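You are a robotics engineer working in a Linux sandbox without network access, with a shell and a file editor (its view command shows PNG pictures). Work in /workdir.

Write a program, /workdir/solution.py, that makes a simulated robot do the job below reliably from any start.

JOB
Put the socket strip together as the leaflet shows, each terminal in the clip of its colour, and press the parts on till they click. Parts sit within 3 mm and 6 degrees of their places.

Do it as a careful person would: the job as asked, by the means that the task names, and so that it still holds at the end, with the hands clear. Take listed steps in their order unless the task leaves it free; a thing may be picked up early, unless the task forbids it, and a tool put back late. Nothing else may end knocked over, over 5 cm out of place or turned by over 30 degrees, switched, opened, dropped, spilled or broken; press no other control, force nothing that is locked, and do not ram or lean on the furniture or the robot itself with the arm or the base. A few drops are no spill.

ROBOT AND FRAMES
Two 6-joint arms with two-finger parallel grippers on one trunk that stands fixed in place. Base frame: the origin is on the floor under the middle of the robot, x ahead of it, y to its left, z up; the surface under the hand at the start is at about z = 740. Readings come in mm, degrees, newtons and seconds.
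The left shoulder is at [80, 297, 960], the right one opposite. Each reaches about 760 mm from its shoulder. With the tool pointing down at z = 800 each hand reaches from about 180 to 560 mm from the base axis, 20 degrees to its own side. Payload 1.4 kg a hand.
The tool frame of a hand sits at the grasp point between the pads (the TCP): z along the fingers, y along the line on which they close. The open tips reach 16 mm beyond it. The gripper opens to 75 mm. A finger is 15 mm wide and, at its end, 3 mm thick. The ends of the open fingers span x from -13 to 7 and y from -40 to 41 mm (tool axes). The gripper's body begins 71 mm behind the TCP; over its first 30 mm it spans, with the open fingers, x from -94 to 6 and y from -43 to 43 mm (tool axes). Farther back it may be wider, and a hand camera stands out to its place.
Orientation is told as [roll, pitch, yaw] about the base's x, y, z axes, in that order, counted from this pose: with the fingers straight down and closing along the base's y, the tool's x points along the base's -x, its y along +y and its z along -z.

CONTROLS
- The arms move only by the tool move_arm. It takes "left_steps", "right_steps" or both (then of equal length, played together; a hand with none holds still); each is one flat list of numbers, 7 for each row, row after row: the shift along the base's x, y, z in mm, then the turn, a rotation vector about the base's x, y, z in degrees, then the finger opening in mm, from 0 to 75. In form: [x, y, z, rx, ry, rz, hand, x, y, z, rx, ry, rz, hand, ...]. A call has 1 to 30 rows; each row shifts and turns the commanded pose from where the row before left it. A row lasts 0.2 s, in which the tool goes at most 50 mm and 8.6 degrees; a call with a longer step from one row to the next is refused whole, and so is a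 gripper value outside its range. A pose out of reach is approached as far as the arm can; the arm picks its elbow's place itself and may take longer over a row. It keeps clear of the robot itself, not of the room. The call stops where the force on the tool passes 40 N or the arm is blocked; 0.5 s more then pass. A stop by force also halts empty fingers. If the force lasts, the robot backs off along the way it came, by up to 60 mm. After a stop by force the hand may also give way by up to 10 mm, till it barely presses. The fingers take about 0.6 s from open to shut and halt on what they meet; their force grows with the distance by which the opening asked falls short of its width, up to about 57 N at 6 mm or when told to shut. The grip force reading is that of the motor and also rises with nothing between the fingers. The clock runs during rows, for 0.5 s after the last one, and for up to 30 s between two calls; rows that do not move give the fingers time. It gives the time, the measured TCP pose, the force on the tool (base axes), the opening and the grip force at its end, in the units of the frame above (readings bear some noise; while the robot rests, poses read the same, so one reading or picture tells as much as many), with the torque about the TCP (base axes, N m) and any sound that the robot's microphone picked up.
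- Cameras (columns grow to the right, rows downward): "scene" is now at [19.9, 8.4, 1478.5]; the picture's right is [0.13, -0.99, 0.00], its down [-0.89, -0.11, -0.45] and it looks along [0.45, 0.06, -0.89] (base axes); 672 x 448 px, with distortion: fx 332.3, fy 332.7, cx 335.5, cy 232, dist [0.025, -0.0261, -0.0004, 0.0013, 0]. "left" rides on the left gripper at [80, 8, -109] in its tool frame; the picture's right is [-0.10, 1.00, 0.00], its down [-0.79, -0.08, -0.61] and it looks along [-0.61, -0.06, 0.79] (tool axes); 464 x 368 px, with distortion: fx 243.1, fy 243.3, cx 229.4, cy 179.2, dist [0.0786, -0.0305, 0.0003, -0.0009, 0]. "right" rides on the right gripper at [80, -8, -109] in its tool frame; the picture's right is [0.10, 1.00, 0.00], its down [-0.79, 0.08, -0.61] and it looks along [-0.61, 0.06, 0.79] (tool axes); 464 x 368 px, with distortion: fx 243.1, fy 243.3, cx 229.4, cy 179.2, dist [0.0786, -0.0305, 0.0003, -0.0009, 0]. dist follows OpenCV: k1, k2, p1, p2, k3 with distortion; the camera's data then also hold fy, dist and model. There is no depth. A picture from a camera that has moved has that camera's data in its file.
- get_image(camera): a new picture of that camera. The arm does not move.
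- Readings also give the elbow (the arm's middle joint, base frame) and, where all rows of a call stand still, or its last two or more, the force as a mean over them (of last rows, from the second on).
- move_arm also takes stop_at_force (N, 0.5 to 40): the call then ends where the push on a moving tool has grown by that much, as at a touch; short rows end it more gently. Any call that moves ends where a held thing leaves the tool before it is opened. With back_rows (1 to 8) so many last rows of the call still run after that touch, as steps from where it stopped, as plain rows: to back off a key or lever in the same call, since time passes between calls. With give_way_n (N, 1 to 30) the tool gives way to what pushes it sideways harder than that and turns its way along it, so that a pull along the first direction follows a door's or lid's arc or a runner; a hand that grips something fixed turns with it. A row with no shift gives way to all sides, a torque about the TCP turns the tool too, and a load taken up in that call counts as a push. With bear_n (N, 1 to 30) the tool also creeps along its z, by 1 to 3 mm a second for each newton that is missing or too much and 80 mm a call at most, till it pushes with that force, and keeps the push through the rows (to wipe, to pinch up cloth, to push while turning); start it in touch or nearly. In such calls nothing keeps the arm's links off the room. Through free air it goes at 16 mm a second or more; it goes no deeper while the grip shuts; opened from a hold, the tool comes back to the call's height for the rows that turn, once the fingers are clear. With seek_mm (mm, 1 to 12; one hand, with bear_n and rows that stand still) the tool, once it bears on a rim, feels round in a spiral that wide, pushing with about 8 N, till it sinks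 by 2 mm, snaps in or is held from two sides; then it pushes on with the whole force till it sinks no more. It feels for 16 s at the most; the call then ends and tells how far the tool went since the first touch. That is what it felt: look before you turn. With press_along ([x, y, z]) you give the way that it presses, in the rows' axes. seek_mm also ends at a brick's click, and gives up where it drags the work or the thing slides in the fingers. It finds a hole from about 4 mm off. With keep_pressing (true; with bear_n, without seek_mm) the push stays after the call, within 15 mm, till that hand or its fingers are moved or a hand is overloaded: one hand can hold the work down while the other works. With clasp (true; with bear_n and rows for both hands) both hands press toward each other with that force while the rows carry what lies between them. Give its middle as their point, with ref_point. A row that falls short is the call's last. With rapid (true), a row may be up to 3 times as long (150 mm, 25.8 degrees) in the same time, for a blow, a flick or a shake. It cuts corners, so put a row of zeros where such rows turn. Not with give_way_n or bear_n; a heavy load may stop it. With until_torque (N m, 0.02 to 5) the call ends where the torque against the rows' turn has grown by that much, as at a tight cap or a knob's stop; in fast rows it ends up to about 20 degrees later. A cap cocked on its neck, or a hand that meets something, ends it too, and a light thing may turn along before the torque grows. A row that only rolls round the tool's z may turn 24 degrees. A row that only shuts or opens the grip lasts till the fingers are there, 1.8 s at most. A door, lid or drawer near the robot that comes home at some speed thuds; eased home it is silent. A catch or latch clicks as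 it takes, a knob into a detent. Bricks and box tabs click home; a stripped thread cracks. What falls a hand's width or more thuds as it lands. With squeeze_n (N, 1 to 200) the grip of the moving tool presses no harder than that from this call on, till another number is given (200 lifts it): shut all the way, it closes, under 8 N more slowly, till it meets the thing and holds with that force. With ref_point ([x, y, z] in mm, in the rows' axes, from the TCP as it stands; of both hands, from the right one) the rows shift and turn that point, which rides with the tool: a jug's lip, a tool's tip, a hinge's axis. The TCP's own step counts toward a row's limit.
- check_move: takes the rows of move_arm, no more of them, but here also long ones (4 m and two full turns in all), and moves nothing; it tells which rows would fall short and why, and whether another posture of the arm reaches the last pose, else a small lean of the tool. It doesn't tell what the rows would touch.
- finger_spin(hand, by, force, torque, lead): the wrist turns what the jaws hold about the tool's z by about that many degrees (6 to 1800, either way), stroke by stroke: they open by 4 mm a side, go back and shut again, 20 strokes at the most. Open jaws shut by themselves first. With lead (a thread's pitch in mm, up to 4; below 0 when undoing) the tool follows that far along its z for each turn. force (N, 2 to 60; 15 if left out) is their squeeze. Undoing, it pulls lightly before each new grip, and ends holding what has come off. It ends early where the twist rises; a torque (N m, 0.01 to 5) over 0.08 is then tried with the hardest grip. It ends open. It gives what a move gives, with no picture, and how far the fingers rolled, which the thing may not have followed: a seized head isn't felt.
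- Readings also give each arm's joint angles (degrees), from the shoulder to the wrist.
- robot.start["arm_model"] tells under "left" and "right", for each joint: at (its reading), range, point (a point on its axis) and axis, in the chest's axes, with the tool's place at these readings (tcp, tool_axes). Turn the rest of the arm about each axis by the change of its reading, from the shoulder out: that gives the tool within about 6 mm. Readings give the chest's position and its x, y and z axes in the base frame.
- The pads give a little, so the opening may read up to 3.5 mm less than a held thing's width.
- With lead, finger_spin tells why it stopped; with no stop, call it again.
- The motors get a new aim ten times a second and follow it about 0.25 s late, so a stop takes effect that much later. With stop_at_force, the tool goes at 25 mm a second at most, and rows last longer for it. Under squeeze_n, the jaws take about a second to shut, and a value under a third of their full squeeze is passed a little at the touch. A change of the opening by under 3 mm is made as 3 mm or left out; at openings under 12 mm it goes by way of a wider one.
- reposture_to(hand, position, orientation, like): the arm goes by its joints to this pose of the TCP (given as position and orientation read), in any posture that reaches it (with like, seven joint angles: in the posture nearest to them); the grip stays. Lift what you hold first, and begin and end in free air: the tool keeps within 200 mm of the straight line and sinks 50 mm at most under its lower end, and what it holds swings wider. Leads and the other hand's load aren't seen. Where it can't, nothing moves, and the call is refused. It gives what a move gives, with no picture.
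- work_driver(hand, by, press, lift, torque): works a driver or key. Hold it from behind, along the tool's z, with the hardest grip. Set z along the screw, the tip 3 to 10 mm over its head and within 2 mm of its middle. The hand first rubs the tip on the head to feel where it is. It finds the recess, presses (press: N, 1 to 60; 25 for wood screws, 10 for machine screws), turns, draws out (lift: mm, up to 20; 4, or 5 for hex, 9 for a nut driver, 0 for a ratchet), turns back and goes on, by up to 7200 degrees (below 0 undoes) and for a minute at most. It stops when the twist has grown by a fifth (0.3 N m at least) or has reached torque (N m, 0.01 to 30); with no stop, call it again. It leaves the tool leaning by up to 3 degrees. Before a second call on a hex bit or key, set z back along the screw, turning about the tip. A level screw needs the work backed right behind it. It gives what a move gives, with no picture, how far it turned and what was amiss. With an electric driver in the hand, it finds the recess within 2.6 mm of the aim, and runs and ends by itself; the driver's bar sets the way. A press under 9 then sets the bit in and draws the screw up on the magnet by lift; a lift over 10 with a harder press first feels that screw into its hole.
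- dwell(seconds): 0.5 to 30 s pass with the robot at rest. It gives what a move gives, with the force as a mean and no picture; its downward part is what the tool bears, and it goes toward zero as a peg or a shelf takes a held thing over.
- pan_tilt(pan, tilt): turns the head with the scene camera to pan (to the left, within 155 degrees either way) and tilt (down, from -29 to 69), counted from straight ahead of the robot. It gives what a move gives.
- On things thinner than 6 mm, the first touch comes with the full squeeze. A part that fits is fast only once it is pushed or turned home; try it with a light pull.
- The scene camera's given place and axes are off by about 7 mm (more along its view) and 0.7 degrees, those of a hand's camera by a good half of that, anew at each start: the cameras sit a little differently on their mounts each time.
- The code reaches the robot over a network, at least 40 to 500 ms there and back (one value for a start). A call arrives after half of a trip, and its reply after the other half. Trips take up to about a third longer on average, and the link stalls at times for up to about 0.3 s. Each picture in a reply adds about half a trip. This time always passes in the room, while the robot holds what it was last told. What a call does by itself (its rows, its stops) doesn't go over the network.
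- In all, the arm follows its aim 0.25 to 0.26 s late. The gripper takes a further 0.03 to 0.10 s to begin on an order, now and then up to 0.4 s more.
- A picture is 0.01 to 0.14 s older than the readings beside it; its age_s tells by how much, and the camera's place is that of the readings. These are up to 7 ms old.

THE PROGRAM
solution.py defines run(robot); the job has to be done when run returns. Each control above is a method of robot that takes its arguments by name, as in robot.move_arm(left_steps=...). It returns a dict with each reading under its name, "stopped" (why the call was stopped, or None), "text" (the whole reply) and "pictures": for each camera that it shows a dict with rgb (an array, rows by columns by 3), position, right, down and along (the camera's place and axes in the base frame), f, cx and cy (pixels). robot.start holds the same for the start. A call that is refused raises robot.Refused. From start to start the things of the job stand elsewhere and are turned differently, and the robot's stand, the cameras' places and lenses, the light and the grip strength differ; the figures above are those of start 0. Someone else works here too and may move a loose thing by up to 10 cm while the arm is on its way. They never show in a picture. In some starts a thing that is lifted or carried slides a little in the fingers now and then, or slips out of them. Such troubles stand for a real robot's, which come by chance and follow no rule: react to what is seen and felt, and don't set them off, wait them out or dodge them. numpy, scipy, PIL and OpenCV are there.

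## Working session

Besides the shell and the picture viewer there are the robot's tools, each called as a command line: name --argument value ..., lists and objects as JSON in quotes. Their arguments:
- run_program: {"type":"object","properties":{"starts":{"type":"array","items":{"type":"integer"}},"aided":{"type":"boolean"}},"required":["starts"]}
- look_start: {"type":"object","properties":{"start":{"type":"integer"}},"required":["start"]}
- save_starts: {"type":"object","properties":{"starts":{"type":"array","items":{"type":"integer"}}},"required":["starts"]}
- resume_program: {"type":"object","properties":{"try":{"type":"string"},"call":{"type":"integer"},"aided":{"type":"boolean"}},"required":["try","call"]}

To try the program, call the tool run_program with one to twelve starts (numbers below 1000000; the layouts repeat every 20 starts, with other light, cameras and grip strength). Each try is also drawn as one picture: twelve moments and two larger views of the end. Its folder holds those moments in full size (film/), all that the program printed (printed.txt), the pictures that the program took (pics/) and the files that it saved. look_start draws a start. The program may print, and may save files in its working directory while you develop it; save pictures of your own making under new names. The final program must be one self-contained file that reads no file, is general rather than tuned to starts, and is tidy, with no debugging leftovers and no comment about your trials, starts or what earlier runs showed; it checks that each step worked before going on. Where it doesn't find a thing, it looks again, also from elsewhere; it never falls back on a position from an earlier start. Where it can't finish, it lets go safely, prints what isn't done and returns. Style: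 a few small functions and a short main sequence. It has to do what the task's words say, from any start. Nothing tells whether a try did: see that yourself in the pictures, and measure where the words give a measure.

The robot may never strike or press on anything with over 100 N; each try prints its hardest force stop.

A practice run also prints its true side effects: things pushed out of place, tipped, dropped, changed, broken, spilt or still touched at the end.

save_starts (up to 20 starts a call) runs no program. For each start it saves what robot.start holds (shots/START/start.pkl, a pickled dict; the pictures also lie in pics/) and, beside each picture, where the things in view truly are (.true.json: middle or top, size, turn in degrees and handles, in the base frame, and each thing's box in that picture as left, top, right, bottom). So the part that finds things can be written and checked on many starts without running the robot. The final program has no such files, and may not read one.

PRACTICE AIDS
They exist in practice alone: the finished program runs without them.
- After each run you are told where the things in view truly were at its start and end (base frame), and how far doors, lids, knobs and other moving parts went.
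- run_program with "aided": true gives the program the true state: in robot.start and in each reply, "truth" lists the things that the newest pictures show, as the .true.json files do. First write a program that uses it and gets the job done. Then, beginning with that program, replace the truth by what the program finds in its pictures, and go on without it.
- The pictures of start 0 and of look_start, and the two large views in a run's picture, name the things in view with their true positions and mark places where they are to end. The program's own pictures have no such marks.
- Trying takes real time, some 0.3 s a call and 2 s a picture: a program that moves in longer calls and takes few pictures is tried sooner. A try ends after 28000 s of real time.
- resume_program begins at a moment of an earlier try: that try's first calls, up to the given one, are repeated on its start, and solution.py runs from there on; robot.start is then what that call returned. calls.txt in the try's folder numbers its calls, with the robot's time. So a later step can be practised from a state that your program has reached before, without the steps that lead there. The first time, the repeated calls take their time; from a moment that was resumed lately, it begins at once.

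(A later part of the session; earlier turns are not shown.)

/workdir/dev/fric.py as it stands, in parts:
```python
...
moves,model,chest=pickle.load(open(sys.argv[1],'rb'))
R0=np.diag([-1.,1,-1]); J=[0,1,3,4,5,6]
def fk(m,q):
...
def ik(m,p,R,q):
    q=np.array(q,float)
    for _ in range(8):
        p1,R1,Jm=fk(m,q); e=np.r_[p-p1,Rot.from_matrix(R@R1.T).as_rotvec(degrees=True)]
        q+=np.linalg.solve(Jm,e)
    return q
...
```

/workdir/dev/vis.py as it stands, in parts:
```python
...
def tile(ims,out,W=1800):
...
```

View /workdir/pics/m1.png

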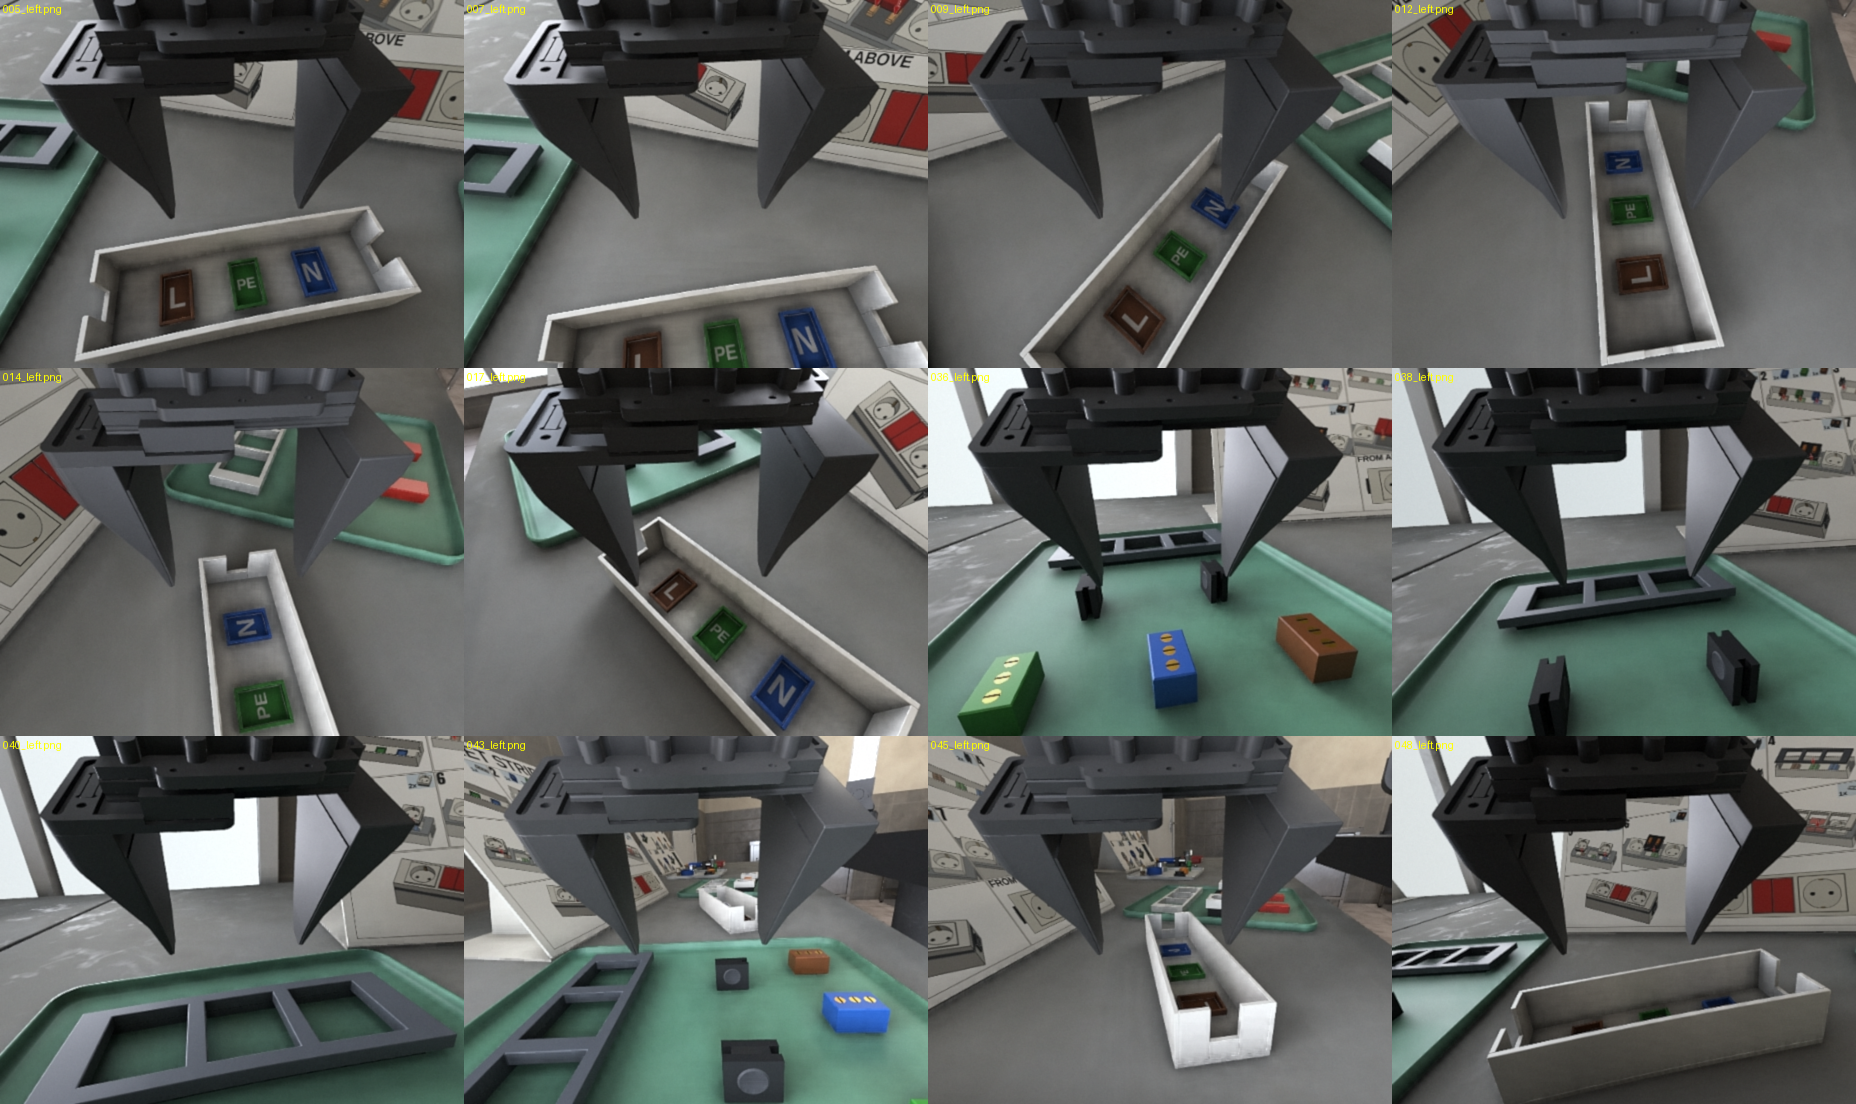

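```bash
cd /workdir/dev; python fric.py ../runs/005_start0/moves.pkl | cut -c1-190 | head -60; cat ../runs/005_start0/calls.txt | sed -n 20,26p
```

```text
9 dcmd [-0.09  0.41 -0.71  0.3  -0.   -0.09] dq [-0.03  0.04 -0.    0.03 -0.07 -0.03] lag [ 0.29  0.97 -0.48 -0.07  0.29  0.38] [-3.7, 1.9, 0.7]
10 dcmd [-0.09  0.41 -0.72  0.31 -0.   -0.09] dq [-0.02  0.12 -0.27  0.01 -0.   -0.02] lag [ 0.21  1.26 -0.93  0.23  0.29  0.31] [-6.1, 2.2, 0.8]
11 dcmd [-0.09  0.42 -0.73  0.31 -0.   -0.09] dq [-0.02  0.57 -0.98  0.12 -0.   -0.02] lag [ 0.15  1.11 -0.69  0.42  0.29  0.25] [-6.0, 2.3, -0.6]
12 dcmd [-0.09  0.42 -0.74  0.32 -0.   -0.09] dq [-0.04  0.28 -0.54  0.33  0.07  0.06] lag [ 0.1   1.25 -0.88  0.41  0.22  0.1 ] [-5.1, 2.5, 0.3]
13 dcmd [-0.09  0.42 -0.75  0.32 -0.   -0.09] dq [-0.03  0.49 -0.88  0.39 -0.   -0.03] lag [ 0.05  1.18 -0.75  0.34  0.22  0.05] [-5.2, 2.8, -0.1]
14 dcmd [ 0.09 -0.42  0.75 -0.32  0.    0.09] dq [ 0.03 -0.04  0.04 -0.07 -0.07  0.03] lag [ 0.1   0.79 -0.04  0.1   0.29  0.1 ] [-2.5, 0.1, 0.6]
15 dcmd [ 0.09 -0.42  0.74 -0.32  0.    0.09] dq [ 0.02 -0.06  0.08 -0.02 -0.   -0.08] lag [ 0.17  0.43  0.62 -0.2   0.29  0.27] [0.8, -1.0, 0.8]
16 dcmd [ 0.09 -0.42  0.73 -0.31  0.    0.09] dq [ 0.05 -0.02  0.93 -0.21  0.01  0.05] lag [ 0.21  0.03  0.42 -0.3   0.28  0.31] [2.3, -0.9, 0.6]
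17 dcmd [ 0.09 -0.41  0.72 -0.31  0.    0.09] dq [ 0.03  0.1   0.59 -0.19  0.08  0.03] lag [ 0.27 -0.49  0.55 -0.42  0.21  0.37] [2.9, -0.5, 0.1]
18 dcmd [ 0.09 -0.41  0.71 -0.3   0.    0.09] dq [ 0.03 -0.08  0.68 -0.32  0.    0.03] lag [ 0.33 -0.82  0.59 -0.41  0.21  0.43] [4.5, -0.9, -0.8]
19 dcmd [ 0.09 -0.41  0.71 -0.3   0.    0.09] dq [ 0.01 -0.03  0.84 -0.39  0.    0.01] lag [ 0.41 -1.2   0.45 -0.32  0.2   0.52] [5.1, -1.2, -0.4]
20 dcmd [ 0.09 -0.41  0.7  -0.3   0.    0.09] dq [ 0.09 -0.08  0.65 -0.21 -0.07  0.19] lag [ 0.41 -1.52  0.5  -0.4   0.27  0.42] [5.2, -2.5, -2.3]
21 dcmd [ 0.09 -0.4   0.69 -0.29  0.    0.09] dq [ 0.02 -0.28  0.44 -0.16 -0.    0.02] lag [ 0.49 -1.64  0.75 -0.53  0.27  0.5 ] [5.8, -0.9, -1.4]
22 dcmd [ 0.09 -0.4   0.69 -0.29  0.    0.09] dq [ 0.27 -0.45  0.74 -0.29 -0.01  0.27] lag [ 0.31 -1.59  0.7  -0.52  0.28  0.32] [6.1, -2.2, -1.4]
23 dcmd [ 0.09 -0.4   0.68 -0.28  0.    0.09] dq [-0.   -0.39  0.92 -0.53  0.   -0.  ] lag [ 0.41 -1.6   0.46 -0.27  0.28  0.42] [5.5, -1.7, -0.9]
24 dcmd [-0.09  0.4  -0.68  0.28 -0.   -0.09] dq [-0.01 -0.01  0.01 -0.01  0.   -0.01] lag [ 0.33 -1.2  -0.23  0.02  0.28  0.34] [3.1, -1.3, -0.6]
25 dcmd [-0.09  0.4  -0.69  0.29 -0.   -0.09] dq [ 0.01 -0.05  0.1  -0.04  0.   -0.09] lag [ 0.22 -0.75 -1.01  0.34  0.28  0.34] [0.9, 0.5, -1.0]
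26 dcmd [-0.09  0.4  -0.69  0.29 -0.   -0.09] dq [ 0.01  0.09 -0.62  0.11 -0.    0.02] lag [ 0.12 -0.44 -1.08  0.53  0.28  0.23] [-2.3, 1.0, -2.0]
27 dcmd [-0.09  0.41 -0.7   0.3  -0.   -0.09] dq [-0.06  0.   -0.9   0.4   0.07  0.05] lag [ 0.09 -0.04 -0.89  0.43  0.21  0.09] [-2.3, 1.6, -1.3]
28 dcmd [-0.09  0.41 -0.71  0.3  -0.   -0.09] dq [-0.09 -0.07 -0.54  0.12 -0.07 -0.09] lag [ 0.09  0.44 -1.05  0.61  0.28  0.09] [-3.7, 1.1, -0.5]
29 dcmd [-0.25 -0.15  0.26 -0.11 -0.   -0.25] dq [-0.11 -0.01 -0.07  0.09 -0.   -0.01] lag [-0.05  0.31 -0.73  0.41  0.28 -0.15] [-2.1, 0.2, -0.4]
30 dcmd [-0.25 -0.14  0.25 -0.11 -0.   -0.25] dq [-0.08  0.   -0.03  0.03  0.    0.02] lag [-0.22  0.16 -0.44  0.28  0.28 -0.42] [-1.3, 0.2, -1.4]
31 dcmd [-0.25 -0.14  0.25 -0.1  -0.   -0.25] dq [-0.27  0.06 -0.15  0.09  0.   -0.27] lag [-0.2  -0.04 -0.05  0.08  0.28 -0.4 ] [1.4, -0.8, 0.2]
69 dcmd [ 0.29 -0.62 -0.01  0.17  0.68  0.83] dq [ 0.22 -0.05 -0.02  0.43  0.64  0.22] lag [-0.05 -0.29 -0.3   0.21  0.33  0.29] [-1.2, 1.3, -1.6]
70 dcmd [ 0.  0. -0.  0. -0.  0.] dq [-0.02  0.03 -0.06  0.02 -0.   -0.02] lag [-0.03 -0.32 -0.24  0.18  0.33  0.31] [-1.8, 1.0, -1.1]
71 dcmd [-1.62  0.3   1.44 -3.28 -1.42 -2.11] dq [-1.42  0.05  0.39 -2.43 -0.45 -1.14] lag [-0.23 -0.08  0.81 -0.67 -0.63 -0.66] [1.6, -1.2, 1.8]
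72 dcmd [ 2.11 -2.88  5.76 -2.25  0.53  1.57] dq [ 1.61 -1.31  6.37 -2.59 -0.04  0.32] lag [ 0.27 -1.64  0.2  -0.34 -0.06  0.59] [3.9, -0.9, -1.6]
73 dcmd [-0.88  3.88 -8.36  6.59  2.35  0.16] dq [-0.38  0.78 -7.26  5.13  1.76  0.12] lag [-0.23  1.45 -0.9   1.13  0.53  0.64] [-3.3, 0.8, 1.0]
74 dcmd [-0.43 -0.66  2.08 -3.64 -2.65 -0.66] dq [-0.43  0.07  0.25 -1.65 -1.21 -0.06] lag [-0.22  0.73  0.94 -0.86 -0.91  0.04] [0.8, -0.7, 2.2]
75 dcmd [ 1.05 -0.4   0.02  2.65  0.83  1.26] dq [0.38 0.01 0.71 1.27 0.02 0.71] lag [ 0.46  0.32  0.24  0.52 -0.09  0.59] [0.2, 1.3, 0.8]
76 dcmd [ 0.72 -0.76 -0.43  0.8   2.57  2.51] dq [ 0.7  -0.06 -0.06  0.87  1.89  2.53] lag [ 0.48 -0.38 -0.12  0.45  0.59  0.57] [0.8, -0.1, 0.5]
77 dcmd [-3.12  3.22 -4.11  1.66 -4.8  -2.51] dq [-2.64  1.39 -3.1   1.43 -3.38 -1.67] lag [ 0.    1.45 -1.14  0.68 -0.83 -0.27] [-5.5, 0.7, 1.2]
78 dcmd [-0.15 -1.86  2.71 -3.29  0.6  -2.08] dq [-0.02 -0.06  1.07 -2.03 -0.08 -1.91] lag [-0.13 -0.35  0.5  -0.57 -0.16 -0.44] [3.2, -1.4, 0.2]
79 dcmd [-0.  0.  0.  0.  0. -0.] dq [-0.01 -0.03  0.06 -0.17 -0.   -0.11] lag [-0.12 -0.32  0.43 -0.4  -0.16 -0.33] [4.2, -1.1, 0.5]
80 dcmd [ 2.93 -2.65  4.13 -0.74  3.29  0.94] dq [ 2.71 -1.48  3.93 -0.5   2.57  0.21] lag [ 0.1  -1.49  0.63 -0.64  0.57  0.4 ] [5.0, -1.2, -0.5]
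81 dcmd [-0.23  1.51 -4.09  2.92 -2.87  0.38] dq [-0.09 -0.07 -2.47  1.49 -1.5   0.3 ] lag [-0.04  0.09 -0.99  0.78 -0.8   0.48] [-1.8, 0.5, -0.9]
82 dcmd [-3.1  -0.14  1.83 -3.73 -1.58 -1.64] dq [-3.15  0.07 -0.01 -2.23 -1.52 -0.64] lag [ 0.02 -0.11  0.85 -0.72 -0.86 -0.52] [2.9, -1.6, 0.7]
83 dcmd [ 2.25 -0.45 -1.18  1.74  1.79  2.57] dq [ 2.03 -0.11  0.04  0.81  0.54  1.32] lag [ 0.24 -0.45 -0.38  0.21  0.39  0.73] [1.7, -0.7, 0.1]
84 dcmd [-1.38 -0.19  2.74 -1.49  0.33 -4.41] dq [-0.77  0.09  1.47 -0.54  0.39 -2.88] lag [-0.37 -0.73  0.89 -0.75  0.32 -0.81] [3.5, -2.0, -0.3]
85 dcmd [ 2.07 -0.19 -0.33  2.26  2.47  6.27] dq [ 1.37 -0.02  0.06  1.26  2.26  4.48] lag [ 0.34 -0.91  0.5   0.26  0.54  0.98] [0.6, 0.4, -0.7]
86 dcmd [-2.17  0.46  0.96 -2.61 -3.19 -3.18] dq [-1.66 -0.02  1.52 -2.33 -1.74 -1.48] lag [-0.17 -0.43 -0.06 -0.02 -0.91 -0.72] [2.9, -1.6, -0.5]
87 dcmd [ 1.16  1.54 -1.23 -0.78 -0.96  1.12] dq [ 0.38  0.15 -0.58 -0.43 -1.27 -0.01] lag [ 0.61  0.96 -0.71 -0.37 -0.6   0.41] [-4.5, 1.5, 0.7]
88 dcmd [0. 0. 0. 0. 0. 0.] dq [ 0.04  0.02 -0.04  0.01  0.    0.04] lag [ 0.57  0.94 -0.68 -0.38 -0.6   0.37] [-6.2, 2.0, 0.0]
89 dcmd [ 1.05 -2.35  0.49  0.72  1.45  0.46] dq [ 1.09 -0.12 -0.1   0.14  0.22  0.29] lag [ 0.53 -1.29 -0.09  0.2   0.64  0.55] [3.4, -0.3, -2.1]
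90 dcmd [-0.18 -0.34  2.86 -0.35  0.75 -0.81] dq [-0.   -0.21  2.42 -0.    1.03 -0.12] lag [ 0.35 -1.42  0.34 -0.15  0.35 -0.14] [3.6, -1.1, -1.3]
91 dcmd [ -0.2    4.58 -10.55   7.6   -0.37   1.23] dq [-0.09  1.9  -9.51  6.27 -0.05  0.42] lag [ 0.24  1.26 -0.7   1.18  0.03  0.67] [-3.5, 1.1, 0.8]
92 dcmd [-1.5  -2.76  6.48 -6.97 -1.27 -4.37] dq [-1.13  0.08  4.91 -4.76 -0.35 -3.13] lag [-0.13 -1.58  0.87 -1.04 -0.88 -0.57] [5.0, -2.0, -0.4]
93 dcmd [ 1.49 -2.84  5.56 -3.33  1.47  3.01] dq [ 0.88 -2.82  5.72 -3.77  0.13  1.58] lag [ 0.48 -1.6   0.71 -0.6   0.46  0.86] [5.3, -2.0, -1.1]
94 dcmd [ -1.55   5.81 -10.17   9.15  -0.42  -0.24] dq [-0.81  3.01 -8.87  7.69  0.01  0.08] lag [-0.25  1.19 -0.59  0.86  0.03  0.55] [-4.4, 2.1, 1.4]
95 dcmd [ 1.05 -5.04  7.88 -4.59  0.45 -0.06] dq [ 0.38 -2.34  6.59 -2.9   0.08  0.05] lag [ 0.42 -1.5   0.7  -0.83  0.4   0.43] [3.9, -1.4, -0.4]
96 dcmd [ 0.68  3.22 -2.59 -2.42  0.71  1.72] dq [ 0.52  0.29 -0.54 -3.14  0.57  1.24] lag [ 0.58  1.42 -1.35 -0.1   0.54  0.9 ] [-5.4, 2.5, -0.1]
97 dcmd [ 0.  0.  0. -0.  0. -0.] dq [ 0.07  0.05 -0.08  0.03  0.14  0.16] lag [ 0.52  1.38 -1.27 -0.14  0.4   0.74] [-4.2, 2.3, 0.1]
98 dcmd [-0.4  -0.58 -0.31  1.31 -1.32 -4.23] dq [-0.13 -0.09 -0.26  0.2  -0.19 -2.93] lag [ 0.25  0.88 -1.32  0.98 -0.73 -0.57] [-3.2, 1.5, 0.2]
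99 dcmd [-1.14 -0.39  1.42 -2.4  -2.59  0.71] dq [-0.53  0.1  -0.07 -1.09 -2.3  -0.09] lag [-0.37  0.39  0.16 -0.33 -1.02  0.23] [0.5, -0.6, -0.1]
100 dcmd [ 1.61 -0.5  -3.72  6.17  3.   -0.25] dq [ 0.96 -0.05 -2.69  5.16  1.57  0.02] lag [ 0.29 -0.07 -0.87  0.67  0.41 -0.04] [-2.5, 1.4, -1.0]
101 dcmd [-1.93  3.27 -4.35  2.08 -0.76  0.85] dq [-1.35  1.79 -3.99  1.91 -0.01  0.35] lag [-0.29  1.41 -1.22  0.84 -0.34  0.45] [-5.6, 1.2, 0.1]
102 dcmd [ 2.68 -1.61  5.77 -6.12  4.06  1.79] dq [ 2.14 -0.01  3.96 -4.61  3.18  1.55] lag [ 0.25 -0.2   0.58 -0.67  0.54  0.69] [1.9, -0.6, -0.2]
103 dcmd [-0.3  -1.38 -0.29  1.92 -2.89  0.82] dq [-0.11 -0.06  0.03  0.96 -1.63  0.88] lag [ 0.06 -1.52  0.26  0.29 -0.72  0.63] [3.7, -1.5, -1.9]
104 dcmd [-1.09 -2.82  4.85 -3.98  1.19 -3.88] dq [-0.88 -2.48  4.12 -2.75  0.19 -2.7 ] lag [-0.14 -1.87  1.   -0.94  0.28 -0.55] [5.0, -2.3, -0.9]
105 dcmd [ 1.2   5.49 -8.37  5.89  1.65  2.38] dq [ 0.58  2.4  -6.17  3.7   1.64  1.2 ] lag [ 0.47  1.22 -1.21  1.25  0.28  0.63] [-4.0, 3.3, 0.7]
20 25.2 s move_arm
21 26.2 s move_arm
22 27.2 s move_arm
23 28.2 s move_arm
24 29.1 s move_arm
25 30.1 s move_arm
26 31.1 s move_arm
```

```bash
cd /workdir/dev; cat > f2.py <<'E'
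import sys,io,contextlib
sys.argv=['x','../runs/005_start0/moves.pkl']
with contextlib.redirect_stdout(io.StringIO()): exec(open('fric.py').read())
L=[];TAU=[];W=[];JJ=[]
for i,(h,p,R,r) in enumerate(moves):
    if h!='left' or i<8: continue
    q0=np.array(r[h+'_joint angles'])[J]
    qm=ik(model[h],np.array(r[h+'_position']),Rot.from_euler('xyz',r[h+'_orientation'],degrees=True).as_matrix()@R0,q0)
    qc=ik(model[h],p,R@R0,q0);Jm=fk(model[h],qm)[2].copy();Jm[:3]*=180/np.pi/1000
    w=np.r_[r[h+'_wrist_force'],r[h+'_wrist_torque']];L.append(qc-qm);TAU.append(Jm.T@w);W.append(w);JJ.append(Jm)
L,TAU,W,JJ=map(np.array,(L,TAU,W,JJ))
print(np.corrcoef(L.T,TAU.T)[:6,6:])
for j in range(6):
    a=np.polyfit(L[:,j],TAU[:,j],1);print(j,a,np.std(TAU[:,j]-np.polyval(a,L[:,j])),TAU[:,j].std())
print(np.c_[L,TAU][60:90])
print(moves[-1][3]['text'])
E
python f2.py
```

```text
[[-0.51  0.24  0.14  0.1   0.58 -0.35]
 [ 0.34  0.38  0.79  0.87 -0.14 -0.73]
 [-0.13 -0.83 -0.89 -0.84 -0.24  0.84]
 [ 0.12  0.62  0.71  0.69  0.13 -0.71]
 [-0.22  0.19  0.14  0.11  0.01 -0.17]
 [-0.31  0.27  0.18  0.14  0.49 -0.45]]
0 [-0.47  0.05] 0.21238473319449472 0.24726786352118443
1 [0.21 0.09] 0.46071680885582306 0.49833606749932335
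2 [-1.57 -0.09] 0.5391450145280391 1.1723676455030836
3 [1.16 0.05] 0.6395303249151305 0.8824563859767958
4 [ 0.   -0.01] 0.10988473204676875 0.10989101479312266
5 [-0.13 -0.  ] 0.11582440041288558 0.12958640356279252
[[-0.12  0.28 -0.32  0.47  0.28 -0.32  0.22  0.16  0.33  0.19 -0.1  -0.02]
 [-0.05 -0.29 -0.3   0.21  0.33  0.29 -0.24  0.77  0.81  0.29  0.13 -0.1 ]
 [-0.03 -0.32 -0.24  0.18  0.33  0.31 -0.03  0.69  0.9   0.46  0.07 -0.11]
 [-0.23 -0.08  0.81 -0.67 -0.63 -0.66  0.14 -0.91 -0.97 -0.38 -0.14  0.13]
 [ 0.27 -1.64  0.2  -0.34 -0.06  0.59 -0.27  0.04 -1.03 -0.96  0.14  0.06]
 [-0.23  1.45 -0.9   1.13  0.53  0.64  0.26 -0.01  0.84  0.8  -0.16 -0.11]
 [-0.22  0.73  0.94 -0.86 -0.91  0.04  0.12 -0.96 -0.78 -0.17 -0.08  0.05]
 [ 0.46  0.32  0.24  0.52 -0.09  0.59 -0.47 -0.34 -0.15  0.02  0.18 -0.09]
 [ 0.48 -0.38 -0.12  0.45  0.59  0.57 -0.02 -0.35 -0.42 -0.23 -0.02 -0.05]
 [ 0.    1.45 -1.14  0.68 -0.83 -0.27  0.56  0.16  1.44  1.29 -0.15 -0.09]
 [-0.13 -0.35  0.5  -0.57 -0.16 -0.44  0.   -0.52 -1.17 -0.83 -0.02  0.14]
 [-0.12 -0.32  0.43 -0.4  -0.16 -0.33 -0.33 -0.73 -1.49 -1.01  0.02  0.21]
 [ 0.1  -1.49  0.63 -0.64  0.57  0.4  -0.33 -0.51 -1.62 -1.25  0.09  0.08]
 [-0.04  0.09 -0.99  0.78 -0.8   0.48  0.15  0.55  0.77  0.4   0.05 -0.08]
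 [ 0.02 -0.11  0.85 -0.72 -0.86 -0.52  0.12 -0.61 -1.14 -0.7  -0.06  0.15]
 [ 0.24 -0.45 -0.38  0.21  0.39  0.73 -0.02 -0.27 -0.62 -0.44 -0.08  0.05]
 [-0.37 -0.73  0.89 -0.75  0.32 -0.81  0.15 -0.36 -1.21 -0.92 -0.16  0.17]
 [ 0.34 -0.91  0.5   0.26  0.54  0.98 -0.17  0.23  0.02 -0.11  0.06 -0.07]
 [-0.17 -0.43 -0.06 -0.02 -0.91 -0.72  0.08 -0.2  -0.94 -0.74 -0.05  0.17]
 [ 0.61  0.96 -0.71 -0.37 -0.6   0.41  0.14  0.4   1.47  1.19  0.05 -0.11]
 [ 0.57  0.94 -0.68 -0.38 -0.6   0.37  0.26  0.93  2.24  1.62  0.05 -0.19]
 [ 0.53 -1.29 -0.09  0.2   0.64  0.55 -0.46  0.37 -0.65 -0.83  0.15  0.08]
 [ 0.35 -1.42  0.34 -0.15  0.35 -0.14 -0.24 -0.07 -1.05 -0.96  0.02  0.16]
 [ 0.24  1.26 -0.7   1.18  0.03  0.67  0.22  0.06  0.92  0.85 -0.04 -0.15]
 [-0.13 -1.58  0.87 -1.04 -0.88 -0.57 -0.07 -0.54 -1.67 -1.26  0.02  0.19]
 [ 0.48 -1.6   0.71 -0.6   0.46  0.86 -0.08 -0.35 -1.69 -1.35 -0.05  0.12]
 [-0.25  1.19 -0.59  0.86  0.03  0.55 -0.07  0.01  1.21  1.15  0.04 -0.17]
 [ 0.42 -1.5   0.7  -0.83  0.4   0.43 -0.11 -0.39 -1.3  -0.98  0.03  0.12]
 [ 0.58  1.42 -1.35 -0.1   0.54  0.9  -0.01  0.89  2.06  1.46  0.05 -0.22]
 [ 0.52  1.38 -1.27 -0.14  0.4   0.74 -0.1   0.64  1.61  1.18  0.1  -0.22]]
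time: 132.1
left_position: [414.2, 128.7, 813.5]
left_orientation: [-0.7, -3.1, 24.2]
left_wrist_force: [5.8, -1.6, -0.9]
left_wrist_torque: [-0.04, 0.03, 0.05]
left_gripper_width: 74.9
left_finger_force: 0.0
left_joint angles: [21.9, 38.7, 0.0, 91.0, 47.7, 91.7, 46.1]
left_elbow: [232.1, 231.0, 1166.0]
right_position: [279.3, -374.5, 960.0]
right_orientation: [-0.3, -0.4, -52.8]
right_wrist_force: [0.1, -0.6, -0.7]
right_wrist_torque: [-0.03, 0.0, -0.03]
right_gripper_width: 74.9
right_finger_force: 0.1
right_joint angles: [-23.7, -0.6, 0.0, 109.7, 70.7, 90.5, 29.0]
right_elbow: [75.8, -307.0, 1224.0]
left joints allow a turn about the tool's z of: [170.0, -70.0]
chest position: [-0.1, -0.1, 959.9]
chest axes: [[1.0, 0.0, 0.0], [0.0, 1.0, 0.0], [0.0, 0.0, 1.0]]
head pan, tilt: [7.3, 63.3]
```

```bash
cd /workdir/dev; cat >> f2.py <<'E'
print('-----')
A=np.array([np.linalg.pinv(j[:3].T)*l for j,l in zip(JJ,L)])
A=np.concatenate([A,np.tile(np.eye(3),(len(A),1,1))],2).reshape(-1,9)
k,*_=np.linalg.lstsq(A,W[:,:3].ravel(),rcond=None);print(k,(A@k-W[:,:3].ravel()).reshape(-1,3).std(0),W.std(0))
X=np.c_[L,np.ones(len(L))];c,*_=np.linalg.lstsq(X,W,rcond=None);np.set_printoptions(precision=3);print(c.T,(X@c-W).std(0));print(JJ.mean(0))
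E
python f2.py | sed -n '/-----/,$p'
```

```text
-----
[-0.72 -0.47 -2.87 -0.3   0.2   1.32  0.23 -0.27 -0.13] [1.62 0.77 0.65] [3.46 1.49 0.92 0.04 0.03 0.04]
[[ 1.007 -2.018  3.006  0.462 -0.378 -0.32   0.184]
 [ 0.896  0.716 -1.089 -0.014  0.333  0.284 -0.216]
 [ 0.487  1.092  1.149  0.209 -0.279 -0.115 -0.055]
 [ 0.001  0.002 -0.009 -0.033 -0.072  0.    -0.005]
 [ 0.017  0.002  0.003 -0.047  0.02  -0.     0.002]
 [-0.006  0.004 -0.011 -0.013 -0.    -0.066  0.005]] [1.061 0.618 0.476 0.02  0.024 0.023]
[[-0.164 -0.123 -0.31  -0.226  0.056  0.019]
 [-0.365  0.044  0.111  0.081  0.156 -0.04 ]
 [ 0.    -0.379 -0.205  0.03  -0.031  0.   ]
 [ 0.     0.337  0.337  0.337  0.941 -0.003]
 [ 0.     0.941  0.941  0.941 -0.337  0.002]
 [-1.     0.    -0.    -0.     0.003  1.   ]]
```

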